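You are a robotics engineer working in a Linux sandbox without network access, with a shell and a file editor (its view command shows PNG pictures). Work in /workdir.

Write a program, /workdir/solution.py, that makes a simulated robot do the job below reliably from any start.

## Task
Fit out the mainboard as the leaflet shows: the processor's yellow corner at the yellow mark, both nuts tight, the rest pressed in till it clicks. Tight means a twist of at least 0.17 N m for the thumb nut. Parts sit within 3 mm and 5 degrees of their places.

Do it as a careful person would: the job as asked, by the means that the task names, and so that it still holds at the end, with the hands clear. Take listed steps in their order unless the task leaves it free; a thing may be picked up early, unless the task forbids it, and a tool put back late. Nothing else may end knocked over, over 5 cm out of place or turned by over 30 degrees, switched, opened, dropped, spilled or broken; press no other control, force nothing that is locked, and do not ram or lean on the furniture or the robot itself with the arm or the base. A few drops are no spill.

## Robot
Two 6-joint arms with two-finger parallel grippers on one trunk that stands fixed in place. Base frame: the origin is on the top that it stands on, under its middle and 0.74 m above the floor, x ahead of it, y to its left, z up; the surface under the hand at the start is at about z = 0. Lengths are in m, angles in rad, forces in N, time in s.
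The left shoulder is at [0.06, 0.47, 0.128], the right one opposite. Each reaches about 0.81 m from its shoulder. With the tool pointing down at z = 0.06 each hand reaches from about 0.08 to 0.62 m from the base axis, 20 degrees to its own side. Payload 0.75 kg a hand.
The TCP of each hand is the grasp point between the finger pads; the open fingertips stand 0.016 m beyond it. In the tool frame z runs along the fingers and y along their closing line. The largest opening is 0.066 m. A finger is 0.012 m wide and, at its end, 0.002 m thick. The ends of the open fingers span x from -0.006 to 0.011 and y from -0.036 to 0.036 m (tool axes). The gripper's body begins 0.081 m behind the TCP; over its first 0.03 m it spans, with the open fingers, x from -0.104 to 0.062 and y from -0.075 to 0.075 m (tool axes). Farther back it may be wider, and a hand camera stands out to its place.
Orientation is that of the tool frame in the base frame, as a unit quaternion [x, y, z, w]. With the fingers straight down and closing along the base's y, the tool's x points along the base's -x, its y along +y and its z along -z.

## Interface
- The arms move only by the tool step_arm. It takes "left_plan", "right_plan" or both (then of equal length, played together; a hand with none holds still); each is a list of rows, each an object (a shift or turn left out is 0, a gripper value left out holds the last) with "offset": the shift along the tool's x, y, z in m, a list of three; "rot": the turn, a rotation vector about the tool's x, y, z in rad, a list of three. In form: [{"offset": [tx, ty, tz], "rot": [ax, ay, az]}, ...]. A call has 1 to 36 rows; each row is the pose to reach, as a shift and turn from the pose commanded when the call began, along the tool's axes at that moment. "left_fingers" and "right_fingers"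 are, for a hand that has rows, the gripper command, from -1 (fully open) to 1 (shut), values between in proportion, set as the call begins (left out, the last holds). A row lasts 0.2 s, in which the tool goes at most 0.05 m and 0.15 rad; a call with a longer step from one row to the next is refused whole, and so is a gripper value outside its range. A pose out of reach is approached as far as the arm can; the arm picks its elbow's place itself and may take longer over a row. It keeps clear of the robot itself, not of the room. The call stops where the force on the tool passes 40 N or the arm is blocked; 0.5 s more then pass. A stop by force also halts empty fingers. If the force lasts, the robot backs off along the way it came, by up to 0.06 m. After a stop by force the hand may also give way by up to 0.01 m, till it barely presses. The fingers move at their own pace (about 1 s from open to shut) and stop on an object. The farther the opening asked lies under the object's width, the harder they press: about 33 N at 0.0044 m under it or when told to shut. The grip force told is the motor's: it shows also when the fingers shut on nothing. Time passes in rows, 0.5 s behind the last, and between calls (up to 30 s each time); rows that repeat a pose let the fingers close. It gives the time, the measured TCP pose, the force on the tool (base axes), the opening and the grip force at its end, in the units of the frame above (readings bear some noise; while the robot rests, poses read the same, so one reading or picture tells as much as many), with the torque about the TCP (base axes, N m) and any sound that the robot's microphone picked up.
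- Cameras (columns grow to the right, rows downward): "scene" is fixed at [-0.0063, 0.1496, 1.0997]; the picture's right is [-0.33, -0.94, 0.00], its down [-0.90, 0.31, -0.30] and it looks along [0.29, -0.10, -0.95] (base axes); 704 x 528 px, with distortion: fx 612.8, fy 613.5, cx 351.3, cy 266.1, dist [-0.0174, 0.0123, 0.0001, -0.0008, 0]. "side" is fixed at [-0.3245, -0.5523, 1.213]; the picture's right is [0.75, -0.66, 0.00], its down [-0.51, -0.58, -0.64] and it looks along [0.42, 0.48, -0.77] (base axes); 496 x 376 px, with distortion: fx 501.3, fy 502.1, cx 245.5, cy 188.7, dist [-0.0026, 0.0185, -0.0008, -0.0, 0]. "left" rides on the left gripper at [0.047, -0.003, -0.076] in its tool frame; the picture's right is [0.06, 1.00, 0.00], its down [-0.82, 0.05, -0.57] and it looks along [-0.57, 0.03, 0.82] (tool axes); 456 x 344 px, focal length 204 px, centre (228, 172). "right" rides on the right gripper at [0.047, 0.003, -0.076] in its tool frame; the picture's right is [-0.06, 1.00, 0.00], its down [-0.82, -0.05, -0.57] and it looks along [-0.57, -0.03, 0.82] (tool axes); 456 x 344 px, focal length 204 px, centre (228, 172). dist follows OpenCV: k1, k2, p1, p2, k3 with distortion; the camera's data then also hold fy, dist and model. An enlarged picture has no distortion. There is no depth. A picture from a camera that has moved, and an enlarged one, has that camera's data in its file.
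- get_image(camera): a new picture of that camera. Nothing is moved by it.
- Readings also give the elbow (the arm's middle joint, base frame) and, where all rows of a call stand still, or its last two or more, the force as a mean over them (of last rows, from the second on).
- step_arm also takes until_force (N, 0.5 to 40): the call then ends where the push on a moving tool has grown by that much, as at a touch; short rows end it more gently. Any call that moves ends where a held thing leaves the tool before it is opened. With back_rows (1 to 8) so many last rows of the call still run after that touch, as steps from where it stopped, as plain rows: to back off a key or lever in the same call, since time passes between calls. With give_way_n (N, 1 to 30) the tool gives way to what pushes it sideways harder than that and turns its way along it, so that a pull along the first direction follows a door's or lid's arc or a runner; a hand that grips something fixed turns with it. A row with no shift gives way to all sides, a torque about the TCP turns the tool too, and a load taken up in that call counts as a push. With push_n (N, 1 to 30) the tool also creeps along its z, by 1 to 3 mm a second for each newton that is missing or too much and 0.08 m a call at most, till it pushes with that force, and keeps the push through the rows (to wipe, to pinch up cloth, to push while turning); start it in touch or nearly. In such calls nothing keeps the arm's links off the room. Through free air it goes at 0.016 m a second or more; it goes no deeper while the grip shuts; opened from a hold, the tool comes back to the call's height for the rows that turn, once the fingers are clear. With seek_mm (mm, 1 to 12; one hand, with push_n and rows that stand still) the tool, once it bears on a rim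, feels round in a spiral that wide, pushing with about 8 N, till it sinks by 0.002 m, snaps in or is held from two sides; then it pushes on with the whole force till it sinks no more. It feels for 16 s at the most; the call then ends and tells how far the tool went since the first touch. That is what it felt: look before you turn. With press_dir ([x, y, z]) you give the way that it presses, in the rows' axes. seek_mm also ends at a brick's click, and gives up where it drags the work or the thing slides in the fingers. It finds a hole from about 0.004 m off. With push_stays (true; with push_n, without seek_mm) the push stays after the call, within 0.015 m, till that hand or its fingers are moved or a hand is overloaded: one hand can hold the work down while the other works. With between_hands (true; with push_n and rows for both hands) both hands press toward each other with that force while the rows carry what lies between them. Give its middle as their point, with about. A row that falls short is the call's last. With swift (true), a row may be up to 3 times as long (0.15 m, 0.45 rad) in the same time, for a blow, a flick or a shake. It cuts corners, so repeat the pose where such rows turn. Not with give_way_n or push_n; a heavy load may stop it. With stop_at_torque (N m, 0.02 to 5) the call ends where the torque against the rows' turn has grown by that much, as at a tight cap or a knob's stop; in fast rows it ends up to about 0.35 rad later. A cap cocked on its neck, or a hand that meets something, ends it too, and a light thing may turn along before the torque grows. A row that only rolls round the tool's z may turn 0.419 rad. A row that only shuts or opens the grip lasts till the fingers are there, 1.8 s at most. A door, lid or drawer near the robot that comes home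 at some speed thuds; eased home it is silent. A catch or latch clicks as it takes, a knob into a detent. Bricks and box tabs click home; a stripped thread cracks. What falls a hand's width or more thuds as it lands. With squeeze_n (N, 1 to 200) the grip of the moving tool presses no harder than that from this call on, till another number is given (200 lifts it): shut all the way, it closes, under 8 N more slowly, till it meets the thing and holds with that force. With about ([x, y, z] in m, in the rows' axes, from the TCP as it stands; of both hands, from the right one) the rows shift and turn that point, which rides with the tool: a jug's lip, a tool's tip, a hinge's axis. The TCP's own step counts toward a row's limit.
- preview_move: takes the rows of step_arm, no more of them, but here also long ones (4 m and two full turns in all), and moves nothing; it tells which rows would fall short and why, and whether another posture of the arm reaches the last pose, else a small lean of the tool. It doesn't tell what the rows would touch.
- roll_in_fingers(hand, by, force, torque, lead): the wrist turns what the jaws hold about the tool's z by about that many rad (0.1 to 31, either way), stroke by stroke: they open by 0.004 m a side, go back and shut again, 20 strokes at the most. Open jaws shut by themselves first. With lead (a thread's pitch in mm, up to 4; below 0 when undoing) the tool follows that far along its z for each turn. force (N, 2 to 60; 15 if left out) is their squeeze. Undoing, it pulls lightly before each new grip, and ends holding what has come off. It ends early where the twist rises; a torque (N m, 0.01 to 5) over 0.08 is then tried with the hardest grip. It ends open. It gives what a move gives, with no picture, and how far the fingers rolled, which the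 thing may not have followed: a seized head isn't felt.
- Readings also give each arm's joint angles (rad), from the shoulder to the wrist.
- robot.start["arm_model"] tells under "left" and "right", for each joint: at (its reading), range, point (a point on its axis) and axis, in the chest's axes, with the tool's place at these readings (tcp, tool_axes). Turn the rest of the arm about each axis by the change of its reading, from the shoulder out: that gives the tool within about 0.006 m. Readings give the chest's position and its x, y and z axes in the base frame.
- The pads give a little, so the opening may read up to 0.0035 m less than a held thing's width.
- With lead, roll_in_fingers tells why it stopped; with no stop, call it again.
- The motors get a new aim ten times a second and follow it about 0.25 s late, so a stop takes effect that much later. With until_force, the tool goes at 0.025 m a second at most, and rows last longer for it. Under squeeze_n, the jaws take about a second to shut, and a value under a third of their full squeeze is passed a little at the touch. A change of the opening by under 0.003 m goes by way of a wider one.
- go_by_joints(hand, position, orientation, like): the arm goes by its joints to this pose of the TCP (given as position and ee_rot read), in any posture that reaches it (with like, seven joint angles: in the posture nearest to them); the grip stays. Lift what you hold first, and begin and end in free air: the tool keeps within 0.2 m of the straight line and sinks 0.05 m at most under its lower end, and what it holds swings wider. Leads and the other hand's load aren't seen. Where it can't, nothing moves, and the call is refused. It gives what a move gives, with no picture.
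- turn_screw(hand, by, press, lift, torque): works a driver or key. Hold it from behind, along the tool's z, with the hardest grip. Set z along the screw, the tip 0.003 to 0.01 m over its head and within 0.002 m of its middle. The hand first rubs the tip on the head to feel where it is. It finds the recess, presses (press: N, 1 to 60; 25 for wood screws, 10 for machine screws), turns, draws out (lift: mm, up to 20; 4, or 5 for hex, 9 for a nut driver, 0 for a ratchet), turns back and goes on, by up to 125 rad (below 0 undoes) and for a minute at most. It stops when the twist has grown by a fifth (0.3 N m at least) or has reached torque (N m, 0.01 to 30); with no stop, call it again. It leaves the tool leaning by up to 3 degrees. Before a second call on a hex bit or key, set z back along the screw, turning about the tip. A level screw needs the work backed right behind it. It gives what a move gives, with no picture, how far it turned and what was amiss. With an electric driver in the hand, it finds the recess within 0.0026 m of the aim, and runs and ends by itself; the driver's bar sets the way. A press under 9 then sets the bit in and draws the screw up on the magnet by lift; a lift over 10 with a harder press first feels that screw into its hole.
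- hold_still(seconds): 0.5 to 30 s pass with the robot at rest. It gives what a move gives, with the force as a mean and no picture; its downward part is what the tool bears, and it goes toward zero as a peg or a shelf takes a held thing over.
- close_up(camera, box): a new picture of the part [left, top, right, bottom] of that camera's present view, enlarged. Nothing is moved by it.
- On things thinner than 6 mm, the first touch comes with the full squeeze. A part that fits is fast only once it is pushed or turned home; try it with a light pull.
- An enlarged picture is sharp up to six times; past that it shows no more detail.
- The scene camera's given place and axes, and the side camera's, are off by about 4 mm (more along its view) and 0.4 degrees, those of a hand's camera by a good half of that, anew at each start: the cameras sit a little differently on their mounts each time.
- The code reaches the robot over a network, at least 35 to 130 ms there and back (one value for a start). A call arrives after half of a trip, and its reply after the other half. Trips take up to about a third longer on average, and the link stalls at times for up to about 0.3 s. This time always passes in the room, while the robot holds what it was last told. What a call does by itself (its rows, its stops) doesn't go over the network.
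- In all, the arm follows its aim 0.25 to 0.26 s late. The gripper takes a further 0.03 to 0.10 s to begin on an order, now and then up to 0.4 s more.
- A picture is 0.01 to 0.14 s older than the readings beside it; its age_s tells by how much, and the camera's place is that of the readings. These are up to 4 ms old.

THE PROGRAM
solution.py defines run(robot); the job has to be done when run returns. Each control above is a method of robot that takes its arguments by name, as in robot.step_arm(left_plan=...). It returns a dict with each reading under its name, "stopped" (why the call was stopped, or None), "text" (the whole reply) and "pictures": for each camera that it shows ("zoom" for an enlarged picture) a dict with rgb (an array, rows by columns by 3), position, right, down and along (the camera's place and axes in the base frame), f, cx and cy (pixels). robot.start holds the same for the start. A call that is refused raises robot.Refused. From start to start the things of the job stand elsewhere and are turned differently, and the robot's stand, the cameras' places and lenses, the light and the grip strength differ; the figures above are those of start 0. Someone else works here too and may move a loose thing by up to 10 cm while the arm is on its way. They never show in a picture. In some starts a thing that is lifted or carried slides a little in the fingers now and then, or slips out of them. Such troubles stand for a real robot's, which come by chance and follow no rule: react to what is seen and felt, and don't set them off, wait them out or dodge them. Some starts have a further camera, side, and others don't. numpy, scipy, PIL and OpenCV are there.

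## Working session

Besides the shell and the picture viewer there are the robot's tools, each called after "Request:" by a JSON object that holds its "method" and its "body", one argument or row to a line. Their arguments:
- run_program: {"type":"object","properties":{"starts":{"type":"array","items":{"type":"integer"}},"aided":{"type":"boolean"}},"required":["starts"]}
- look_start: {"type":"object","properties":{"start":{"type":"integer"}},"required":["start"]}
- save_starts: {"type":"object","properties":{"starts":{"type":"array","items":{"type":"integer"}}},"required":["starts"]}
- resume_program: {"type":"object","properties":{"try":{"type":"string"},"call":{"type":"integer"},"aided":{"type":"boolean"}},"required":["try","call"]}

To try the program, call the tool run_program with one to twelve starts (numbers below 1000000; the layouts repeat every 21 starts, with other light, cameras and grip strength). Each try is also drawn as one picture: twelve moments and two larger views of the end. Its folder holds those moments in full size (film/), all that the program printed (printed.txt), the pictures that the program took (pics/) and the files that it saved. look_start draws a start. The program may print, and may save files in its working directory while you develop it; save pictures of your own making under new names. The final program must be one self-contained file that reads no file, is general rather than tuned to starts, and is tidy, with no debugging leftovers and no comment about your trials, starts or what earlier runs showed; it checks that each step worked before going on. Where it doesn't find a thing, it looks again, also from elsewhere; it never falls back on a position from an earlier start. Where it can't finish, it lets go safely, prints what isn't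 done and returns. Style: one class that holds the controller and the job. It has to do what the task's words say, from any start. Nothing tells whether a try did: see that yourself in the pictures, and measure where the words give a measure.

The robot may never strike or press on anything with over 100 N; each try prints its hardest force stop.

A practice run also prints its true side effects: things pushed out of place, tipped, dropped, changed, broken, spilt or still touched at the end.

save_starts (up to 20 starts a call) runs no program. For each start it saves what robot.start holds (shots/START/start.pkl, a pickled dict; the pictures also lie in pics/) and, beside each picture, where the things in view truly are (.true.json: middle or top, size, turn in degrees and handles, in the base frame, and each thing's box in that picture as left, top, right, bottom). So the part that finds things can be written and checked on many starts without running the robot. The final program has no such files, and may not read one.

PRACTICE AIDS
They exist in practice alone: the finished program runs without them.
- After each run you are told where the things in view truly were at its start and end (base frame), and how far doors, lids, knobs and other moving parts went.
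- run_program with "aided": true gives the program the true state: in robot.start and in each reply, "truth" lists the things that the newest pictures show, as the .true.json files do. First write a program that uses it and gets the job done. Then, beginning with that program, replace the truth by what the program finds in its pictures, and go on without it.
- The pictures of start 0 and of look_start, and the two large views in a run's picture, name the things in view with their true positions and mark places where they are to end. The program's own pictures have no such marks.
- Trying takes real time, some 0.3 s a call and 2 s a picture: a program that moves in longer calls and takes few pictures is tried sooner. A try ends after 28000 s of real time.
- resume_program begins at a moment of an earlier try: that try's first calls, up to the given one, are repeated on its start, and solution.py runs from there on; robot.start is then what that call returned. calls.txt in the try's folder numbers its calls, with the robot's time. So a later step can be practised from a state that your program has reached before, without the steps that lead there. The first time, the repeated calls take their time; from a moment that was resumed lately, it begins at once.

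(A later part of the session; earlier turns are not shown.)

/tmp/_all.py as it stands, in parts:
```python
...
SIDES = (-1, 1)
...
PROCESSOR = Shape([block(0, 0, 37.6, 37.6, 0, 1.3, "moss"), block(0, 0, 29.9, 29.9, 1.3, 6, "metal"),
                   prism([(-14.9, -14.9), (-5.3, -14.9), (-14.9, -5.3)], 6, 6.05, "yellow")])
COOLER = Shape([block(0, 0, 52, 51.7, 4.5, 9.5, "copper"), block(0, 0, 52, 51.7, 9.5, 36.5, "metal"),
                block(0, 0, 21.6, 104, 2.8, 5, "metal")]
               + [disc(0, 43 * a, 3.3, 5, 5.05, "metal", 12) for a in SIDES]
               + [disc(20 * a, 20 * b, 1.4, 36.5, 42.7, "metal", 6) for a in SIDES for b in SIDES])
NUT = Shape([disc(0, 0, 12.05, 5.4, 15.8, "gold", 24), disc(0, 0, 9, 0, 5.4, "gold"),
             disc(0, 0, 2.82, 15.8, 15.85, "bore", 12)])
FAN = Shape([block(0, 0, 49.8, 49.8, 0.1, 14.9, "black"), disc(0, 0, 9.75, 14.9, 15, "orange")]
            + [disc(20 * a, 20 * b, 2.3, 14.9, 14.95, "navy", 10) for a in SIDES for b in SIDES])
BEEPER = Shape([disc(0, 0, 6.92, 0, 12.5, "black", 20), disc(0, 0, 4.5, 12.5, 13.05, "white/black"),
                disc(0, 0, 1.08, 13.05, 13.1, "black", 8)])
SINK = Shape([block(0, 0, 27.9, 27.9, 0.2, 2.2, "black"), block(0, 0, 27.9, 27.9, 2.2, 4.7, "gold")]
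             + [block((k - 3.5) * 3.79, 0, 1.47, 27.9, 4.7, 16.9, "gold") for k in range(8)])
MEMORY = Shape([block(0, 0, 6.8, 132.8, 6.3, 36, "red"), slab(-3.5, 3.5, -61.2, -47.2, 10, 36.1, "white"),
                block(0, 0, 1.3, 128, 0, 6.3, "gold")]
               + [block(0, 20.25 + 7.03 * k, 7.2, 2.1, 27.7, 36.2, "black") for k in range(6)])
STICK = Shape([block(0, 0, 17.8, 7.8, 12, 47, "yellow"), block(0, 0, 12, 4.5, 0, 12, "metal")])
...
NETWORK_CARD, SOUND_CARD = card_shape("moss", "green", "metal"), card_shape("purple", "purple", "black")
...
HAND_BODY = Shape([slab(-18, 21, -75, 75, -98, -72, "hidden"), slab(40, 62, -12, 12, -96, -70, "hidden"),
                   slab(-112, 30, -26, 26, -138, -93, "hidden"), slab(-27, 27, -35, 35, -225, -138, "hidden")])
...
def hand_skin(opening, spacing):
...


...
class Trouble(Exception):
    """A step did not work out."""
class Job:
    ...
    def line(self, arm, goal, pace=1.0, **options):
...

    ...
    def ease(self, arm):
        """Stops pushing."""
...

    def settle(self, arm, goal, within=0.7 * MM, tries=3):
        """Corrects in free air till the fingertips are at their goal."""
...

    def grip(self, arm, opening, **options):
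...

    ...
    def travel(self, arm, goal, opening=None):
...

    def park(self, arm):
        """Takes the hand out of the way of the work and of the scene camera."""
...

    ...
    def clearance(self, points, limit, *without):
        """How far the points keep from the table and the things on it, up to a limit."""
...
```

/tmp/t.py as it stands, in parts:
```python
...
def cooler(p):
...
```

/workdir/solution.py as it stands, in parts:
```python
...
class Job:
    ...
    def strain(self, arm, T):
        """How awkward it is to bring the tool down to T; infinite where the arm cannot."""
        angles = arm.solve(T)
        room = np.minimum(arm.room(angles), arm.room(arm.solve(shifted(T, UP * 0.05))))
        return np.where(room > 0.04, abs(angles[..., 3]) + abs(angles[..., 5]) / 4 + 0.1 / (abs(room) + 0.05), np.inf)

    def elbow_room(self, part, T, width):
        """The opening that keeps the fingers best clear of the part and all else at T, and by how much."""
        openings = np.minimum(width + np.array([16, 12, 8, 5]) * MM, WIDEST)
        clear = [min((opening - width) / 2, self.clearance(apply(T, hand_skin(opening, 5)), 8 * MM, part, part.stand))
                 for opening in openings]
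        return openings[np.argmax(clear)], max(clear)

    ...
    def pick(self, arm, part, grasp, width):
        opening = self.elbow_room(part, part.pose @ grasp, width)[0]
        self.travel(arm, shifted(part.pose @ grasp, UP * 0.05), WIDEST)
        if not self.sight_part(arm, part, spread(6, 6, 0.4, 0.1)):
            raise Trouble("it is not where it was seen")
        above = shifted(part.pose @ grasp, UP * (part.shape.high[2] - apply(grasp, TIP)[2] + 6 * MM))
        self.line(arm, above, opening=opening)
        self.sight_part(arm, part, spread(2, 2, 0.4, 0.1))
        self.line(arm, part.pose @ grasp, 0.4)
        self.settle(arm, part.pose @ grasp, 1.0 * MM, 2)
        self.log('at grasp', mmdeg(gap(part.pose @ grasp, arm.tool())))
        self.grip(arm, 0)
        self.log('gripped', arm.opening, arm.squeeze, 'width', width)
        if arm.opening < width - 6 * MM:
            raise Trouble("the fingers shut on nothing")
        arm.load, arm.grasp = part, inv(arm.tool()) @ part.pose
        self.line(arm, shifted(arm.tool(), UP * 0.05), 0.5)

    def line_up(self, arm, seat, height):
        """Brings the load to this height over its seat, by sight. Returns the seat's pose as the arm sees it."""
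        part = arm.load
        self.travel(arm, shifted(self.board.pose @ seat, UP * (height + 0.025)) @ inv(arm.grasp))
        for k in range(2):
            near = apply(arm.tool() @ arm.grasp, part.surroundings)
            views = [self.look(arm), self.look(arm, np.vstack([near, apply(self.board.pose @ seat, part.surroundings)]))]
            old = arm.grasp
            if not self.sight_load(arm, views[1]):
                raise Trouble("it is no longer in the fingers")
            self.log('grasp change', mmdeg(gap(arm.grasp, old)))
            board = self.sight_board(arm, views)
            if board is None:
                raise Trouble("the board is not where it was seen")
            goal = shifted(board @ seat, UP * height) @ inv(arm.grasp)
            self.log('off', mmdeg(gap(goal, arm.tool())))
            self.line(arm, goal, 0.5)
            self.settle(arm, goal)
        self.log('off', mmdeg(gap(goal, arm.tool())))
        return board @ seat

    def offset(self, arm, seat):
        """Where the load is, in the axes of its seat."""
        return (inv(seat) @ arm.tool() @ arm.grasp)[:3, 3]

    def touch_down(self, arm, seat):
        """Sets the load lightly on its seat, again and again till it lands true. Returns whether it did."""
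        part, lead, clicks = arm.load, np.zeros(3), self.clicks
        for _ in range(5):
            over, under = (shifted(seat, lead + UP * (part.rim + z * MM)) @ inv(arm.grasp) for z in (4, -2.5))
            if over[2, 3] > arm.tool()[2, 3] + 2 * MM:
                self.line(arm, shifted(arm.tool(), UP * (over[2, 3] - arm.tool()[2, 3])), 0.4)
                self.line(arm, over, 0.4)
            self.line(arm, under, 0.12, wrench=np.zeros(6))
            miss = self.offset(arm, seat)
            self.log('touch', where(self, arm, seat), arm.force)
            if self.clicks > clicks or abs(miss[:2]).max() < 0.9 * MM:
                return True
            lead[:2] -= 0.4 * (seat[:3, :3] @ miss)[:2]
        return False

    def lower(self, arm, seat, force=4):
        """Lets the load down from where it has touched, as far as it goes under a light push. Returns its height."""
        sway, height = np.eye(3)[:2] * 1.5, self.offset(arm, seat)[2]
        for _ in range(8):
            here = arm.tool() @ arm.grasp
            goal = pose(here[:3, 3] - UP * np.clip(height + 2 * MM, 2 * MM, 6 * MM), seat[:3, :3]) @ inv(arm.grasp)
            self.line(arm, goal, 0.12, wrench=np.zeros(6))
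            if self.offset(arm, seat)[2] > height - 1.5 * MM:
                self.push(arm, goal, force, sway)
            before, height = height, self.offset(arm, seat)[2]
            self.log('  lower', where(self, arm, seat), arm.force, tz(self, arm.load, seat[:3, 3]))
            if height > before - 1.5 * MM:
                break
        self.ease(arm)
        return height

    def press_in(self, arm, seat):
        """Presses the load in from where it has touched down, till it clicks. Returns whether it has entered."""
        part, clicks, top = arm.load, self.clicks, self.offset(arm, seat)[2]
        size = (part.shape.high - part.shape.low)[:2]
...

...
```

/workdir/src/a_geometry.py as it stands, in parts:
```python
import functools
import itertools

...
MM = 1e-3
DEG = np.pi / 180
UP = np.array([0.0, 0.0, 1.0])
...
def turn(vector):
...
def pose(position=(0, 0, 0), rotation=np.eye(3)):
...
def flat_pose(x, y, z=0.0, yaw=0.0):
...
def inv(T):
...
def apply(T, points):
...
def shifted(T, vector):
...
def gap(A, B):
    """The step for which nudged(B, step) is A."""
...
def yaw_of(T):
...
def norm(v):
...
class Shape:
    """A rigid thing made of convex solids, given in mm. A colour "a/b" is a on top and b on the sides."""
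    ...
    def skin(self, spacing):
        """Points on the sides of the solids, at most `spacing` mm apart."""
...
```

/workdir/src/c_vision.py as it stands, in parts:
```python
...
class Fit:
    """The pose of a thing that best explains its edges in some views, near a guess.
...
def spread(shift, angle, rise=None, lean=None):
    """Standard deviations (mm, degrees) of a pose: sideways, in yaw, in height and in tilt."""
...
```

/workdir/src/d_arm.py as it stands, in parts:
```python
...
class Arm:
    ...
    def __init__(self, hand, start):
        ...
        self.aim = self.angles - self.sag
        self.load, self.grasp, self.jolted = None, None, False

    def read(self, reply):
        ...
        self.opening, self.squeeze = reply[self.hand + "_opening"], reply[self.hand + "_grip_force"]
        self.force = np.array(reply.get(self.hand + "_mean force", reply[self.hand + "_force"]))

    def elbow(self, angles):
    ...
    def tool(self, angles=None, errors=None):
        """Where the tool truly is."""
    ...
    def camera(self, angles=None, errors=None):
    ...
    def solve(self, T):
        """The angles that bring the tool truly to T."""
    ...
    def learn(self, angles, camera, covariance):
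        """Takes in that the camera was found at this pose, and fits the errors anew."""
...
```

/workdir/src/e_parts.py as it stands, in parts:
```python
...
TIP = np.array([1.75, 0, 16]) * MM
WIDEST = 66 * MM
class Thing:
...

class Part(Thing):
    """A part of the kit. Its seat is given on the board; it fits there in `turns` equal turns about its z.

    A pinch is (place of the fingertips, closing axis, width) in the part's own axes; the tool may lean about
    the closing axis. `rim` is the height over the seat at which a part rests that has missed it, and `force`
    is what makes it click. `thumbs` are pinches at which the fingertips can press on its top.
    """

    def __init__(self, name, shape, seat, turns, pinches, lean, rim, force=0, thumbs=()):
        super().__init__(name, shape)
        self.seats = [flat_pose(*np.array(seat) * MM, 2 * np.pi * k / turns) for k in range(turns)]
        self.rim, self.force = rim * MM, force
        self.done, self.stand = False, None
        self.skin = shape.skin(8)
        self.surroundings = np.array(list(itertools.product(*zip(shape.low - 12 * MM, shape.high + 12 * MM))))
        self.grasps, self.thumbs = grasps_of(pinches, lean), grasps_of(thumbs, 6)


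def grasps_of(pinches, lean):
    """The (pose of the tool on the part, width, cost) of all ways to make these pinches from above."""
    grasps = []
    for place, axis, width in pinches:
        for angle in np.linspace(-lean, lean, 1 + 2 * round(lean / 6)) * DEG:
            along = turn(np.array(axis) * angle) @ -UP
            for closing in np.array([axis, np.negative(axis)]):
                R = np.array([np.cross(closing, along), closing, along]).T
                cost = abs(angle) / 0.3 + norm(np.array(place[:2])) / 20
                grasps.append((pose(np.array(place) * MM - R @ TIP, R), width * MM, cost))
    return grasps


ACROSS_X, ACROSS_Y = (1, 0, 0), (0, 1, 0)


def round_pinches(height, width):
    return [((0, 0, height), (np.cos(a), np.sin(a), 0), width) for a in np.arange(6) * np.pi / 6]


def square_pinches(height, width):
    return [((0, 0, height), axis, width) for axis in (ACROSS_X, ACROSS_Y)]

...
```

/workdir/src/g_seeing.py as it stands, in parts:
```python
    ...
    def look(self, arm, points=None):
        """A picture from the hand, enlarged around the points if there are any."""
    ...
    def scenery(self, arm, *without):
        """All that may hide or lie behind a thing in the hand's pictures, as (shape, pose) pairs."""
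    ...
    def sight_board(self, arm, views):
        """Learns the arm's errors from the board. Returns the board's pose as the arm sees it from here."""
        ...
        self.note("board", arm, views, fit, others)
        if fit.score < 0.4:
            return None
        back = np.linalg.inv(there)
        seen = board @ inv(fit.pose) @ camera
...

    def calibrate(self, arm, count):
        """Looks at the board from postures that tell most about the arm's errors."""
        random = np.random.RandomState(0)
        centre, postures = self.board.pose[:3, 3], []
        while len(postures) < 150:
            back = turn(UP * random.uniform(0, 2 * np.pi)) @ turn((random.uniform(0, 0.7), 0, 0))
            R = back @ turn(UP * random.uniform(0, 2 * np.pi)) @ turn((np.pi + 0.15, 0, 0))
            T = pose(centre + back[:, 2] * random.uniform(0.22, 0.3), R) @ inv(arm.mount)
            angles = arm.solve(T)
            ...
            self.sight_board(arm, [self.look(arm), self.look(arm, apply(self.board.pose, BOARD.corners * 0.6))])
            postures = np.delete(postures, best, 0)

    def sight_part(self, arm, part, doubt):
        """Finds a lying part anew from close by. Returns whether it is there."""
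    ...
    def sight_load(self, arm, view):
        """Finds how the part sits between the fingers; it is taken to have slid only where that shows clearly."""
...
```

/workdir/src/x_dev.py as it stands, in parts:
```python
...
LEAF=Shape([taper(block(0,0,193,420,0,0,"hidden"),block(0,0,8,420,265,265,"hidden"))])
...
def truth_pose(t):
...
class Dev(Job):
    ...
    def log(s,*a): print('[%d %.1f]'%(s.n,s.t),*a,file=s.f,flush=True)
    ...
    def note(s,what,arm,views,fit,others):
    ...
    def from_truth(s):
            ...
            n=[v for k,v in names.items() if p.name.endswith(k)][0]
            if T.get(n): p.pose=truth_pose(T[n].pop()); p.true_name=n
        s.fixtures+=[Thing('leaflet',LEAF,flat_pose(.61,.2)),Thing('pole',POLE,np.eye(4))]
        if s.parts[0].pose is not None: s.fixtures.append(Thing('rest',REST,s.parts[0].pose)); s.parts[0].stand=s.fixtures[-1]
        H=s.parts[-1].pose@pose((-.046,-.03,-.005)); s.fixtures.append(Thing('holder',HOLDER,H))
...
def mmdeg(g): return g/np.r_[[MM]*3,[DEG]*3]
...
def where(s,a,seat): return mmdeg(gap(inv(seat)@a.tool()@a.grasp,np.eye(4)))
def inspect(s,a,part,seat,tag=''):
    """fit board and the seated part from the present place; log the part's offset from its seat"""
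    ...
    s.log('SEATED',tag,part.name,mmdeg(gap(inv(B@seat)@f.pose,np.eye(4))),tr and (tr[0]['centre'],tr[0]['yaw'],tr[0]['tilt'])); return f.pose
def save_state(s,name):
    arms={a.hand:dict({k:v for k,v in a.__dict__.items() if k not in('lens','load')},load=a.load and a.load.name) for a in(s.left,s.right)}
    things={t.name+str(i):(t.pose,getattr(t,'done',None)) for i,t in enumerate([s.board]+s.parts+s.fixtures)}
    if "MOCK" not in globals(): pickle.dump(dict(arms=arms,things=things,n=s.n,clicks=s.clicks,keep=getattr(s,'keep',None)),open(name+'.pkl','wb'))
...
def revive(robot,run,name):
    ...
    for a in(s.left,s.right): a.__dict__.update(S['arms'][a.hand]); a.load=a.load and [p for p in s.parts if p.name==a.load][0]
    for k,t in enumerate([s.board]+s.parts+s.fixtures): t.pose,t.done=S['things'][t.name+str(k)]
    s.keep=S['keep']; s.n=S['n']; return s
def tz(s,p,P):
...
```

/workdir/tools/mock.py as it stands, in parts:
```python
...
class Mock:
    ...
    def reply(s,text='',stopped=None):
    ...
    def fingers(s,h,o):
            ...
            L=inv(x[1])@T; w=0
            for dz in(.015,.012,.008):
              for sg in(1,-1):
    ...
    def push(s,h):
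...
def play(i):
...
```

```bash
cd /workdir; cp -r src /tmp/src_ctx6a; python3 - <<'E'
p='src/e_parts.py'; s=open(p).read()
i=s.index('class Part(Thing)')
s=s[:i]+'''class Part(Thing):
    """A part of the kit. Its seat is given on the board; it fits there in `turns` equal turns about its z.

    `rim` is the height over the seat at which a part rests that has missed it, and `force` is what makes it click.
    `grasps` serve to put it in, `thumbs` to press on its top, and `flats` to take it when it lies on its side.
    """

    def __init__(self, name, shape, seat, turns, grasps, rim, force=0, thumbs=(), flats=()):
        super().__init__(name, shape)
        self.seats = [flat_pose(*np.array(seat) * MM, 2 * np.pi * k / turns) for k in range(turns)]
        self.grasps, self.thumbs, self.flats = grasps, thumbs, flats
        self.rim, self.force = rim * MM, force
        self.seat, self.stand = None, None
        self.skin = shape.skin(8)
        self.surroundings = np.array(list(itertools.product(*zip(shape.low - 12 * MM, shape.high + 12 * MM))))


Grasp = collections.namedtuple("Grasp", "tool width out cost")
X, Y = np.eye(3)[:2]


def pinch(place, axis, width, leans=(0, 0), out=UP):
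    """The ways to put the fingertips at this place (mm) of a part, coming from `out` and leaning about the axis."""
    grasps = []
    for angle in np.arange(leans[0], leans[1] + 1, 6) * DEG:
        along = turn(axis * angle) @ -out
        for closing in (axis, -axis):
            R = np.array([np.cross(closing, along), closing, along]).T
            cost = abs(angle) / 0.3 + norm(np.array(place[:2])) / 20
            grasps.append(Grasp(pose(np.array(place) * MM - R @ TIP, R), width * MM, out, cost))
    return grasps


def all_round(height, width, ways, lean=0):
    axes = [turn(UP * np.pi * k / ways) @ X for k in range(ways)]
    return [grasp for axis in axes for grasp in pinch((0, 0, height), axis, width, (-lean, lean))]


def kit():
    """The parts in the order of the leaflet."""
    nut = 12, all_round(10.5, 24, 6), 17.5
    memory = (1, [grasp for y in (0, -15, 15) for grasp in pinch((0, y, 20), X, 6.7, (-42, 42))], 6.2, 32,
              pinch((0, 0, 36), Y, 66, (-6, 6)))
    card = (1, [grasp for x in (0, 12, -12) for grasp in pinch((x, 0, 27), Y, 8, (-42, 42))], 6.2, 34,
            pinch((0, 0, 50), X, 66, (-6, 6)),
            [grasp for x in (-32, -16, 0, 16, 32) for side in SIDES
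             for grasp in pinch((x, -5 * side, 25), UP, 50, (-30, 30), side * Y)])
    stick = pinch((0, 0, 30), Y, 7.2, (-42, 42)) + pinch((0, 0, 30), X, 17, (-54, 54))
    return [
        Part("processor", PROCESSOR, (-22, 22, 23), 1, pinch((0, 0, 2.8), Y, 30, (-6, 6)), 2.7),
        Part("cooler", COOLER, (-22, 22, 29), 2, all_round(22, 52, 2, 30), 19.5),
        Part("first nut", NUT, (-22, 65, 34), *nut),
        Part("second nut", NUT, (-22, -21, 34), *nut),
        Part("beeper", BEEPER, (21, -30, 22.5), 12, all_round(4, 13.6, 6, 18), 4.7, 18, all_round(13, 4, 6)),
        Part("fan", FAN, (-22, 22, 65.5), 4, all_round(4, 49.8, 2, 18), 6, 26, all_round(15, 46, 2)),
        Part("first memory module", MEMORY, (45, 18, 20.7), *memory),
        Part("second memory module", MEMORY, (75, 18, 20.7), *memory),
        Part("network card", NETWORK_CARD, (-36, -48, 20.7), *card),
        Part("sound card", SOUND_CARD, (-36, -76, 20.7), *card),
        Part("heat sink", SINK, (37, -69, 20.2), 2, all_round(8, 27.9, 2, 24), 1.6, 22, pinch((0, 0, 17), Y, 16)),
        Part("boot stick", STICK, (73, -68, 22.5), 2, stick, 10.5, 30, pinch((0, 0, 47), X, 9, (-6, 6))),
    ]
'''
open(p,'w').write(s)
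p='src/a_geometry.py'; s=open(p).read(); s=s.replace("import functools\n","import collections\nimport functools\n"); open(p,'w').write(s)

p='src/g_seeing.py'; s=open(p).read()
old=s[s.index("        back = np.linalg.inv(there)"):s.index("    def calibrate")]
s=s.replace(old,'''        if arm.calibrated and norm(gap(fit.pose, board)[[0, 1, 5]] / (1, 1, 10)) > 2 * MM:
            self.log('BOARD MOVED', mmdeg(gap(fit.pose, board)))
            self.place_board(flat_pose(*fit.pose[:2, 3], 0, yaw_of(fit.pose)))
        back = np.linalg.inv(there)
        seen = self.board.pose @ inv(fit.pose) @ camera
        arm.learn(arm.angles, seen, back @ fit.covariance @ back.T)
        for view in views:
            view.pose = arm.camera()
        return arm.camera() @ inv(seen) @ self.board.pose

    def place_board(self, T):
        self.board.pose = T
        for part in self.parts:
            if part.seat is not None:
                part.pose = T @ part.seat

''')
s=s.replace('''        centre, postures = self.board.pose[:3, 3], []
        while len(postures) < 150:
            back = turn(UP * random.uniform(0, 2 * np.pi)) @ turn((random.uniform(0, 0.7), 0, 0))
''','''        centre, postures = self.board.pose[:3, 3], []
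        far = np.clip(norm(centre - arm.shoulder) / 0.25 - 2, 0, 1)
        while len(postures) < 150:
            back = turn(UP * random.uniform(0, 2 * np.pi)) @ turn((random.uniform(0, 0.7 + 0.3 * far), 0, 0))
''').replace("random.uniform(0.22, 0.3), R)","random.uniform(0.22, 0.3 + 0.1 * far), R)")
s=s.replace('''            postures = np.delete(postures, best, 0)
''','''            postures = np.delete(postures, best, 0)
        arm.calibrated = True
''')
s+='''
    def sight_seated(self, arm, part):
        """How far a part on the board is from its seat, in the seat's axes; None if it does not show there."""
        views = [self.look(arm), self.look(arm, apply(part.pose, part.surroundings))]
        board = self.need_board(arm, views)
        others = self.scenery(arm, part)
        others[:-1] = [(shape, board @ inv(self.board.pose) @ T) for shape, T in others[:-1]]
        fit = Fit(views[1:], part.shape, board @ part.seat, spread(1.5, 1.5, 3, 2), others, 1500)
        self.note('seated ' + part.name, arm, views, fit, others)
        miss = gap(inv(board @ part.seat) @ fit.pose, np.eye(4))
        self.log('SEATED', part.name, '%.2f' % fit.score, mmdeg(miss), tz(self, part, part.pose[:3, 3]))
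        return miss if fit.score > 0.25 else None

    def need_board(self, arm, views):
        board = self.sight_board(arm, views)
        if board is None:
            raise Trouble("the board is not where it was seen")
        return board
'''
s=s.replace("        if fit.score < 0.4:\n            return None","        if fit.score < 0.33:\n            return None")
open(p,'w').write(s)
p='src/d_arm.py'; s=open(p).read()
s=s.replace("self.load, self.grasp, self.jolted = None, None, False","self.load, self.grasp, self.jolted, self.calibrated = None, None, False, False")
s=s.replace('''self.force = np.array(reply.get(self.hand + "_mean force", reply[self.hand + "_force"]))''','''self.force = np.array(reply.get(self.hand + "_mean force", reply[self.hand + "_force"]))
        self.twist = reply.get(self.hand + "_torque", (0, 0, 0)) @ -rotation[:, 2]''')
open(p,'w').write(s)
E
cat > src/h_handling.py <<'E'

    # ------------------------------------------------------------ taking hold

    def strain(self, arm, T):
        """How awkward it is to bring the tool down to T; infinite where the arm cannot."""
        angles = arm.solve(T)
        room = np.minimum(arm.room(angles), arm.room(arm.solve(shifted(T, UP * 0.05))))
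        return np.where(room > 0.04, abs(angles[..., 3]) + abs(angles[..., 5]) / 4 + 0.1 / (abs(room) + 0.05), np.inf)

    def elbow_room(self, part, T, width):
        """The opening that keeps the fingers best clear of the part and all else at T, and by how much."""
        openings = np.minimum(width + np.array([16, 12, 8, 5]) * MM, WIDEST)
        clear = [min((opening - width) / 2, self.clearance(apply(T, hand_skin(opening, 5)), 8 * MM, part, part.stand))
                 for opening in openings]
        return openings[np.argmax(np.array(clear) + 0.05 * openings)], max(clear)

    def choose_grasp(self, arm, part, grasps, goals):
        """The best (grasp, goal) for taking the part from where it is to one of the goals, or None."""
        tools = np.array([grasp.tool for grasp in grasps])
        costs = [grasp.cost for grasp in grasps] + self.strain(arm, part.pose @ tools)
        costs = np.array([costs + self.strain(arm, goal @ tools) for goal in goals])
        best, choice = np.inf, None
        for g, k in zip(*np.unravel_index(np.argsort(costs, None)[:150], costs.shape)):
            if costs[g, k] >= best:
                break
            cost = costs[g, k]
            for T in (part.pose, goals[g]):
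                clear = self.elbow_room(part, T @ tools[k], grasps[k].width)[1]
                cost += max(0, 4 * MM - clear) / (2 * MM) if clear > -2.5 * MM else np.inf
            if cost < best:
                best, choice = cost, (grasps[k], goals[g])
        return choice

    def take(self, arm, part, grasp, rise=0.4, lean=0.1):
        """Shuts the fingers on the part, guided by sight; its height (mm) and tilt (degrees) are in so much doubt."""
        opening = self.elbow_room(part, part.pose @ grasp.tool, grasp.width)[0]
        depth = (part.shape.corners @ grasp.out).max() - apply(grasp.tool, TIP) @ grasp.out
        self.travel(arm, part.pose @ shifted(grasp.tool, grasp.out * max(0.05, depth + 0.025)), WIDEST)
        for doubt, distance, pace in ((6, depth + 6 * MM, 1.0), (2, 0, 0.4)):
            if not self.sight_part(arm, part, spread(doubt, doubt, rise, lean)):
                raise Trouble("it is not where it was seen")
            if self.line(arm, part.pose @ shifted(grasp.tool, grasp.out * distance), pace, opening=opening):
                raise Trouble("the hand does not get there")
        self.settle(arm, part.pose @ grasp.tool, 1.0 * MM, 2)
        self.log('at grasp', mmdeg(gap(part.pose @ grasp.tool, arm.tool())), arm.force)
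        self.grip(arm, 0)
        self.log('gripped', arm.opening, arm.squeeze, 'width', grasp.width)
        if not -5 * MM < arm.opening - grasp.width < 9 * MM:
            raise Trouble("the fingers did not get hold of it")
        arm.load, arm.grasp = part, inv(arm.tool()) @ part.pose

    def pick(self, arm, part, grasp):
        self.take(arm, part, grasp, *((3, 3) if abs(part.pose[2, 2]) < 0.9 else ()))
        self.line(arm, shifted(arm.tool(), UP * 0.05), 0.5)
        self.check_hold(arm)

    def check_hold(self, arm):
        if arm.opening < 2 * MM:
            raise Trouble("it has slipped out of the fingers")

    def let_go(self, arm, way=UP * 0.045):
        part, part.pose = arm.load, arm.tool() @ arm.grasp
        self.ease(arm)
        self.grip(arm, self.elbow_room(part, arm.tool(), arm.opening + 1 * MM)[0])
        arm.load = None
        self.line(arm, shifted(arm.tool(), way), 0.6)

    def fetch(self, part):
        """Gets the part into the left hand, fit for putting it in. Returns the seat that suits the grasp."""
        goals = [self.board.pose @ seat for seat in part.seats]
        for _ in range(3):
            choice = self.choose_grasp(self.left, part, part.grasps, goals)
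            if choice:
                self.pick(self.left, part, choice[0])
                return inv(self.board.pose) @ choice[1]
            if self.hand_over(part, goals):
                return part.seats[0]
            self.lay_anew(part)
        raise Trouble("there is no way to take it")

    def hand_over(self, part, goals):
        """Takes a lying part by one end with the right hand and gives it to the left. Returns whether that can be done."""
        left, right = self.left, self.right
        ends = [grasp for grasp in part.flats if abs(apply(grasp.tool, TIP)[0]) > 0.03
                and grasp.tool[0, 2] * grasp.tool[0, 3] < 0.003 and grasp.out @ part.pose[2, :3] > 0.7]
        if not ends:
            return False
        facing = turn(X * np.pi / 4) @ pose(rotation=np.array([np.cross(ends[0].out, UP), ends[0].out, UP]))[:3, :3]
        meeting = pose((0.27, 0, 0.12), turn(X * np.pi / 4) @ turn(X * np.pi / 2) @ turn(-X * np.pi / 2) @ facing)
        meeting[:3, :3] = turn(-X * np.pi / 4) @ turn(UP * np.pi * (ends[0].out[1] > 0))
        choice = self.choose_grasp(right, part, ends, [meeting])
        if not choice:
            return False
        self.park(left)
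        self.pick(right, part, choice[0])
        self.travel(right, meeting @ inv(right.grasp))
        if not self.sight_load(right, self.look(right, apply(right.tool() @ right.grasp, part.surroundings))):
            raise Trouble("it is no longer in the fingers")
        giver = Thing("hand", Shape(fingers(right.opening, 2).solids + HAND_BODY.solids), right.tool())
        part.pose, right.load = right.tool() @ right.grasp, None
        self.fixtures.append(giver)
        try:
            choice = self.choose_grasp(left, part, part.grasps, goals)
            if not choice:
                raise Trouble("the left hand cannot take it over")
            self.log('take over', apply(choice[0].tool, TIP) * 1e3, choice[0].tool[:3, 2], self.elbow_room(part, part.pose @ choice[0].tool, choice[0].width))
            self.take(left, part, choice[0], 5, 1.5)
        finally:
            self.fixtures.remove(giver)
            right.load = None if left.load else part
        self.grip(right, WIDEST)
        self.line(right, right.tool() @ pose((0, 0, -0.06)), 0.6)
        self.park(right)
        self.check_hold(left)
        return True

    def lay_anew(self, part):
        """Moves a lying part to a free place that both hands reach."""
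        grasps = [grasp for grasp in part.flats if grasp.out @ part.pose[2, :3] > 0.7]
        for arm, other in ((self.right, self.left), (self.left, self.right)) if grasps else ():
            lying = turn(X * np.pi / 2 * grasps[0].out[1])
            lying = pose(-lying @ part.shape.middle * (1, 1, 0) + UP * 6.5 * MM, lying)
            goals = [flat_pose(x, y, 0, yaw) @ lying for x in (0.15, 0.19, 0.23) for y in (-0.06, -0.03, 0, 0.025)
                     for yaw in np.arange(8) * np.pi / 4]
            goals = [T for T in goals if self.clearance(apply(T, part.skin) + UP * 0.015, 0.012, part) >= 0.012
                     and self.clearance(apply(T, part.skin) * (1, 1, 0) + UP * 0.012, 0.012, part) >= 0.012]
            choice = goals and self.choose_grasp(arm, part, grasps, goals)
            if choice:
                self.park(other)
                self.pick(arm, part, choice[0])
                goal = choice[1] @ choice[0].tool
                self.travel(arm, shifted(goal, UP * 0.03))
                self.line(arm, goal, 0.3, wrench=np.zeros(6))
                self.let_go(arm)
                part.pose = choice[1]
                return
        raise Trouble("neither hand can take it")

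    # ------------------------------------------------------------ putting in

    def line_up(self, arm, seat):
        """Brings the load just over its seat, by sight. Returns the seat's pose as the arm sees it."""
        part = arm.load
        self.travel(arm, shifted(self.board.pose @ seat, UP * (part.rim + 0.03)) @ inv(arm.grasp))
        for _ in range(2):
            self.check_hold(arm)
            near = apply(arm.tool() @ arm.grasp, part.surroundings)
            views = [self.look(arm), self.look(arm, np.vstack([near, apply(self.board.pose @ seat, part.surroundings)]))]
            old = arm.grasp
            if not self.sight_load(arm, views[1]):
                raise Trouble("it is no longer in the fingers")
            self.log('grasp change', mmdeg(gap(arm.grasp, old)))
            place = self.need_board(arm, views) @ seat
            goal = shifted(place, UP * (part.rim + 5 * MM)) @ inv(arm.grasp)
            self.line(arm, goal, 0.5)
            self.settle(arm, goal)
        return place

    def offset(self, arm, seat):
        """Where the load is, in the axes of its seat."""
        return (inv(seat) @ arm.tool() @ arm.grasp)[:3, 3]

    def touch_down(self, arm, seat):
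        """Sets the load lightly on its seat, again and again till it lands true. Returns whether it did."""
        part, lead, clicks = arm.load, np.zeros(3), self.clicks
        for _ in range(6):
            over, under = (shifted(seat, lead + UP * (part.rim + z * MM)) @ inv(arm.grasp) for z in (4, -2.5))
            if lead.any():
                self.line(arm, shifted(arm.tool(), UP * max(over[2, 3] - arm.tool()[2, 3], 3 * MM)), 0.4)
            if norm(gap(over, arm.tool())[:2]) > 0.7 * MM:
                self.line(arm, over, 0.4)
            self.line(arm, under, 0.12, wrench=np.zeros(6))
            miss = self.offset(arm, seat)
            self.log('touch', where(self, arm, seat), arm.force)
            if self.clicks > clicks or abs(miss[:2]).max() < (0.9 if miss[2] > part.rim - 1.8 * MM else 1.6) * MM:
                return True
            lead[:2] -= 0.4 * (seat[:3, :3] @ miss)[:2]
        return False

    def lower(self, arm, seat):
        """Lets the load down from where it has touched, as far as it goes under a light push. Returns its height."""
        height = self.offset(arm, seat)[2]
        for _ in range(8):
            here = arm.tool() @ arm.grasp
            goal = pose(here[:3, 3] - UP * np.clip(height + 2 * MM, 2 * MM, 7 * MM), seat[:3, :3]) @ inv(arm.grasp)
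            self.line(arm, goal, 0.12, wrench=np.zeros(6))
            if self.offset(arm, seat)[2] > height - 1.5 * MM:
                self.push(arm, goal, 3, np.eye(3)[:2] * 1.5)
            before, height = height, self.offset(arm, seat)[2]
            if height > before - 1.5 * MM:
                break
        self.log('  lower', where(self, arm, seat), arm.force, tz(self, arm.load, seat[:3, 3]))
        self.ease(arm)
        return height

    def press_in(self, arm, seat):
        """Presses the load in from where it has touched down, till it clicks. Returns whether it has entered."""
        part, clicks = arm.load, self.clicks
        size = (part.shape.high - part.shape.low)[:2]
        sway = seat[:3, :2].T * np.maximum(size / size.max(), 0.4)[:, None] * np.clip(size.max() / 0.025, 1.5, 4)
        arm.jolted = True
        for force in np.arange(5, min(part.force, 0.8 * arm.squeeze), 6):
            here = arm.tool() @ arm.grasp
            stopped = self.push(arm, pose(here[:3, 3] - UP * MM, seat[:3, :3]) @ inv(arm.grasp), force,
                                sway * min(1, force / 10))
            miss = self.offset(arm, seat)
            self.log('  bear', force, where(self, arm, seat), arm.force, tz(self, part, seat[:3, 3]))
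            if self.clicks > clicks or stopped or miss[2] < -2 * MM or abs(miss[:2]).max() > 3 * MM:
                break
        self.ease(arm)
        return self.clicks > clicks or (miss[2] < max(0.6 * part.rim, 2.5 * MM) and abs(miss[:2]).max() < 3 * MM)

    def press_home(self, arm, part):
        """Presses on the part's top with both fingertips, which also levels it, till it clicks."""
        thumbs = min(part.thumbs, key=lambda way: way.cost + self.strain(arm, part.pose @ way.tool))
        self.travel(arm, shifted(part.pose @ thumbs.tool, UP * 0.03), thumbs.width)
        goal, clicks = self.need_board(arm, [self.look(arm)]) @ part.seat @ thumbs.tool, self.clicks
        self.line(arm, shifted(goal, UP * 9 * MM), 0.5)
        self.settle(arm, shifted(goal, UP * 9 * MM))
        self.line(arm, goal, 0.12, wrench=np.zeros(6))
        start = arm.tool()
        for force in part.force * np.array([0.25, 0.5, 0.75, 1, 1]):
            stopped = self.push(arm, pose(np.r_[start[:2, 3], arm.tool()[2, 3] - MM], goal[:3, :3]), force, np.zeros((2, 3)))
            self.log('  thumbs', force, mmdeg(gap(arm.tool(), goal)), arm.force, tz(self, part, part.pose[:3, 3]))
            if self.clicks > clicks or stopped or norm(gap(arm.tool(), start)[:2]) > 4 * MM:
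                break
        self.ease(arm)
        self.line(arm, shifted(arm.tool(), UP * 0.045), 0.6)
        self.grip(arm, WIDEST)

    def put_in(self, arm, seat):
        """Brings the load into its seat and lets go. A try that misses is made again, a little to one side."""
        part, clicks = arm.load, self.clicks
        longest = np.argmax((part.shape.high - part.shape.low)[:2])
        for wander in (0, 0, 0.8, -0.8, 0, 1.5, -1.5):
            place = self.line_up(arm, seat)
            if self.touch_down(arm, place @ pose(np.eye(3)[longest] * wander * MM)):
                if part.force:
                    entered = self.clicks > clicks or self.press_in(arm, place)
                else:
                    entered = self.lower(arm, place) < max(0.55 * part.rim, 1.8 * MM)
                if entered:
                    self.let_go(arm)
                    part.seat, part.pose = seat, self.board.pose @ seat
                    return place
            self.log('RETRY', tz(self, part, place[:3, 3]))
            self.line(arm, shifted(arm.tool(), UP * (part.rim + 0.015 - self.offset(arm, place)[2])), 0.3)
        raise Trouble("it does not go in")

    def install(self, part):
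        arm, clicks = self.left, self.clicks
        place = self.put_in(arm, self.fetch(part))
        if part.shape is NUT:
            return self.screw_tight(arm, part, place)
        self.grip(arm, WIDEST)
        for _ in range(3):
            miss = self.sight_seated(arm, part)
            if miss is None or norm(miss[:2]) > 2.7 * MM or miss[2] > 0.6 * part.rim + 2 * MM:
                raise Trouble("it does not sit in its place")
            if self.clicks > clicks or not part.force:
                return
            self.press_home(arm, part)
        raise Trouble("it does not click")
E
python3 - <<'E'
p='/workdir/src/h_handling.py'; s=open(p).read()
i=s.index("        facing = turn(X"); j=s.index("        choice = self.choose_grasp(right, part, ends")
s=s[:i]+"        meeting = pose((0.27, 0, 0.12), turn(-X * np.pi / 4) @ turn(UP * np.pi * (ends[0].out[1] > 0)))\n"+s[j:]
s=s.replace("        part, part.pose = arm.load, arm.tool() @ arm.grasp\n","        part = arm.load\n        part.pose = arm.tool() @ arm.grasp\n")
open(p,'w').write(s)
E
cat > src/i_nuts.py <<'E'

    # ------------------------------------------------------------ the nuts

    def roll(self, arm, angle, step=0.4, **options):
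        """Turns the hand about its own axis by the last joint alone."""
        turns = np.linspace(0, angle, 2 + int(abs(angle) / step))[1:]
        return self.play(arm, arm.aim + np.outer(np.r_[0, turns], np.eye(6)[5]), **options)

    def spin_down(self, arm, seat, top, strokes):
        """Runs the nut down its thread with both fingertips on its top. Returns the height of its top."""
        for _ in range(strokes):
            above = pose(np.r_[seat[:2, 3], top + TIP[2] + 4 * MM], turn(X * np.pi))
            above = arm.tool(np.r_[arm.solve(above)[:5], -2.75])
            self.line(arm, pose(above[:3, 3], arm.tool()[:3, :3]), 0.3)
            self.roll(arm, -2.75 - arm.angles[5], opening=13 * MM)
            self.settle(arm, above, 1.2 * MM)
            self.line(arm, shifted(above, -UP * 6 * MM), 0.15, rest=0, wrench=np.r_[-3 * UP, 0, 0, 0])
            self.roll(arm, 5.5)
            top = max(apply(arm.tool(), TIP)[2], seat[2, 3] + NUT.high[2])
            self.log('  spun', (apply(arm.tool(), TIP) - seat[:3, 3]) / MM, arm.force)
        return top

    def tighten(self, arm, part, seat, top):
        """Turns the nut by short, hard strokes beside the cooler. Returns whether it bore the twist asked for."""
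        holds = [pose(np.r_[seat[:2, 3], top + TIP[2] - 5 * MM], self.board.pose[:3, :3] @ turn(UP * yaw) @ turn(X * np.pi))
                 for yaw in (np.pi / 2, -np.pi / 2)]
        hold = min(holds, key=lambda T: self.strain(arm, T)) @ pose(rotation=turn(-UP * 0.2))
        self.line(arm, shifted(arm.tool(), UP * 8 * MM), 0.3)
        self.roll(arm, arm.solve(hold)[5] - arm.angles[5], opening=30 * MM)
        self.settle(arm, shifted(hold, UP * 11 * MM))
        self.line(arm, hold, 0.2)
        firm = 0
        for stroke in range(14):
            self.settle(arm, hold, 1.2 * MM, 2)
            self.grip(arm, 0)
            held = arm.opening > 20 * MM
            stopped = self.roll(arm, 0.4, 0.21, stop_at_torque=0.25)
            firm += held and ("torque" in str(stopped) or -arm.twist > 0.21)
            self.log('  stroke', held, stopped and stopped[:50], '%.2f' % arm.twist, tz(self, part, seat[:3, 3]))
            self.grip(arm, 30 * MM)
            if firm >= 4 or (stroke >= 4 and not firm):
                break
            self.roll(arm, arm.solve(hold)[5] - arm.angles[5])
        self.line(arm, shifted(arm.tool(), UP * 12 * MM), 0.3)
        return firm >= 4

    def screw_tight(self, arm, part, seat):
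        top = seat[2, 3] + NUT.high[2] + 5 * MM
        for strokes in (8, 2, 3, 3):
            top = self.spin_down(arm, seat, top, strokes)
            if self.tighten(arm, part, seat, top) and top < seat[2, 3] + NUT.high[2] + 2.5 * MM:
                self.line(arm, shifted(arm.tool(), UP * 0.035), 0.6)
                return
        raise Trouble("it does not get tight")
E
sed -i 's/self.twist = reply.get(self.hand + "_torque", (0, 0, 0)) @ -rotation\[:, 2\]/self.twist = reply[self.hand + "_torque"] @ -rotation[:, 2]/' src/d_arm.py; sed -i 's/or -arm.twist > 0.21/or arm.twist > 0.21/' src/i_nuts.py
python3 - <<'E'
p='/workdir/src/x_dev.py'; s=open(p).read()
s=s.replace("getattr(t,'done',None)","getattr(t,'seat',None)").replace("t.pose,t.done=","t.pose,t.seat=")
i=s.index('def inspect'); j=s.index('def save_state'); s=s[:i]+s[j:]
s=s.replace("""if T.get(n): p.pose=truth_pose(T[n].pop()); p.true_name=n""","""if T.get(n):
                t=T[n].pop(); p.pose=truth_pose(t); p.true_name=n
                if 'card' in n and t['tilt']==90: p.pose=p.pose@pose(rotation=turn(UP*-2.5*DEG))""")
s=s.replace("s.fixtures+=[Thing('leaflet',LEAF,flat_pose(.61,.2))","s.fixtures+=[Thing('leaflet',LEAF,flat_pose(.62,.18))")
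open(p,'w').write(s)
E
cat > /tmp/x8.py <<'E'
def experiment(s):
    s.from_truth(); a=s.left
    s.park(s.right); s.calibrate(a,6); s.log('errors',a.errors*1e3); s.park(a); s.calibrate(s.right,6); s.log('errors',s.right.errors*1e3,np.sqrt(np.diag(s.right.covariance))*1e3); s.park(s.right)
    for p in sorted(s.parts[8:10],key=lambda p:-abs(p.pose[2,2])):
        try:
            s.log('=====',p.name); s.install(p); s.log('DONE',p.name)
        except Trouble as e:
            s.log('TROUBLE',e); 
            if a.load or s.right.load: return
E
python3 tools/build.py src/x_dev.py /tmp/x8.py; cat > /tmp/sum.sh <<'E'
cd /workdir; OMP_NUM_THREADS=1 python3 tools/mock.py "$@" | grep -v ^mock; for i in "$@"; do echo $i $(grep -E "===|TROU|NO |Error|take over|DONE|gripped" /tmp/mock$i/log.txt | sed 's/\[[^]]*\]//; s/=====//; s/gripped.*width/g/; s/memory module/ram/; s/DONE.*/OK;/; s/(np.float64.*//') | cut -c1-330; done
E
bash /tmp/sum.sh 1 4 5 0 2>&1 | head -30
```

```text
1336 lines
1 sound card g 0.05 take over [ 0. 0. 27.] [ 0.1 0. -0.99] g 0.008 OK; network card g 0.05 TROUBLE the fingers did not get hold of it
4 network card g 0.008 OK; sound card g 0.05 TROUBLE the fingers did not get hold of it
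5 network card g 0.05 TROUBLE the fingers did not get hold of it sound card g 0.05 TROUBLE the fingers did not get hold of it
0 sound card g 0.05 g 0.05 TROUBLE the fingers did not get hold of it network card g 0.05 TROUBLE the fingers did not get hold of it
```

```bash
cd /workdir; sed -i 's/for dz in(.015,.012,.008)/for dz in np.arange(.015,.006,-.001)/' tools/mock.py; bash /tmp/sum.sh $(seq 0 19) 2>&1 | sed 's/g 0.05/F/g; s/g 0.008/T/g; s/take over//g; s/ card//g; s/  */ /g' | head -30
```

```text
0 sound F F [ 0. 0. 27.] [-0.1 0. -0.99] T OK; network F [ 0. 0. 27.] [-0.1 0. -0.99] T OK;
1 sound F [ 0. 0. 27.] [ 0.1 0. -0.99] T OK; network F [ 0. 0. 27.] [-0.1 0. -0.99] T OK;
2 sound F [12. 0. 27.] [ 0. 0. -1.] T OK; network F [12. 0. 27.] [ 0. 0. -1.] T OK;
3 network F F [12. 0. 27.] [ 0. 0. -1.] T OK; sound F [ 0. 0. 27.] [-0.1 0. -0.99] T OK;
4 network T OK; sound F [ 0. 0. 27.] [-0.1 0. -0.99] T OK;
5 network F [ 0. 0. 27.] [-0.1 0. -0.99] T OK; sound F [ 0. 0. 27.] [-0.1 0. -0.99] T OK;
6 network F [ 0. 0. 27.] [-0.1 0. -0.99] T OK; sound F [ 0. 0. 27.] [ 0. 0. -1.] T OK;
7 sound F F [ 0. 0. 27.] [-0.1 0. -0.99] T OK; network F [ 0. 0. 27.] [ 0.1 0. -0.99] T OK;
8 sound F [ 0. 0. 27.] [ 0. 0. -1.] T OK; network F [12. 0. 27.] [ 0. 0. -1.] T OK;
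9 network F [ 0. 0. 27.] [-0.1 0. -0.99] T OK; sound F [ 0. 0. 27.] [-0.1 0. -0.99] T OK;
10 network TROUBLE neither hand can take it sound F [ 0. 0. 27.] [-0.1 0. -0.99] T OK;
11 network F [ 0. 0. 27.] [-0.1 0. -0.99] T OK; sound F [ 0. 0. 27.] [-0.1 0. -0.99] T OK;
12 sound T OK; network F F [12. 0. 27.] [-0.1 0. -0.99] T OK;
13 network F [ 0. 0. 27.] [-0.1 0. -0.99] T OK; sound F [ 0. 0. 27.] [-0.1 0. -0.99] T OK;
14 network TROUBLE neither hand can take it sound F [ 0. 0. 27.] [-0.1 0. -0.99] T OK;
15 sound F [12. 0. 27.] [ 0. 0. -1.] T OK; network F F [12. 0. 27.] [ 0. 0. -1.] T OK;
16 network T OK; sound F [ 0. 0. 27.] [ 0.1 0. -0.99] T OK;
17 sound T OK; network F [12. 0. 27.] [ 0. 0. -1.] T OK;
18 network F [12. 0. 27.] [ 0. 0. -1.] T OK; sound F [ 0. 0. 27.] [-0.1 0. -0.99] T OK;
19 sound F [12. 0. 27.] [ 0. 0. -1.] T OK; network F F [12. 0. 27.] [ 0. 0. -1.] T OK;
```

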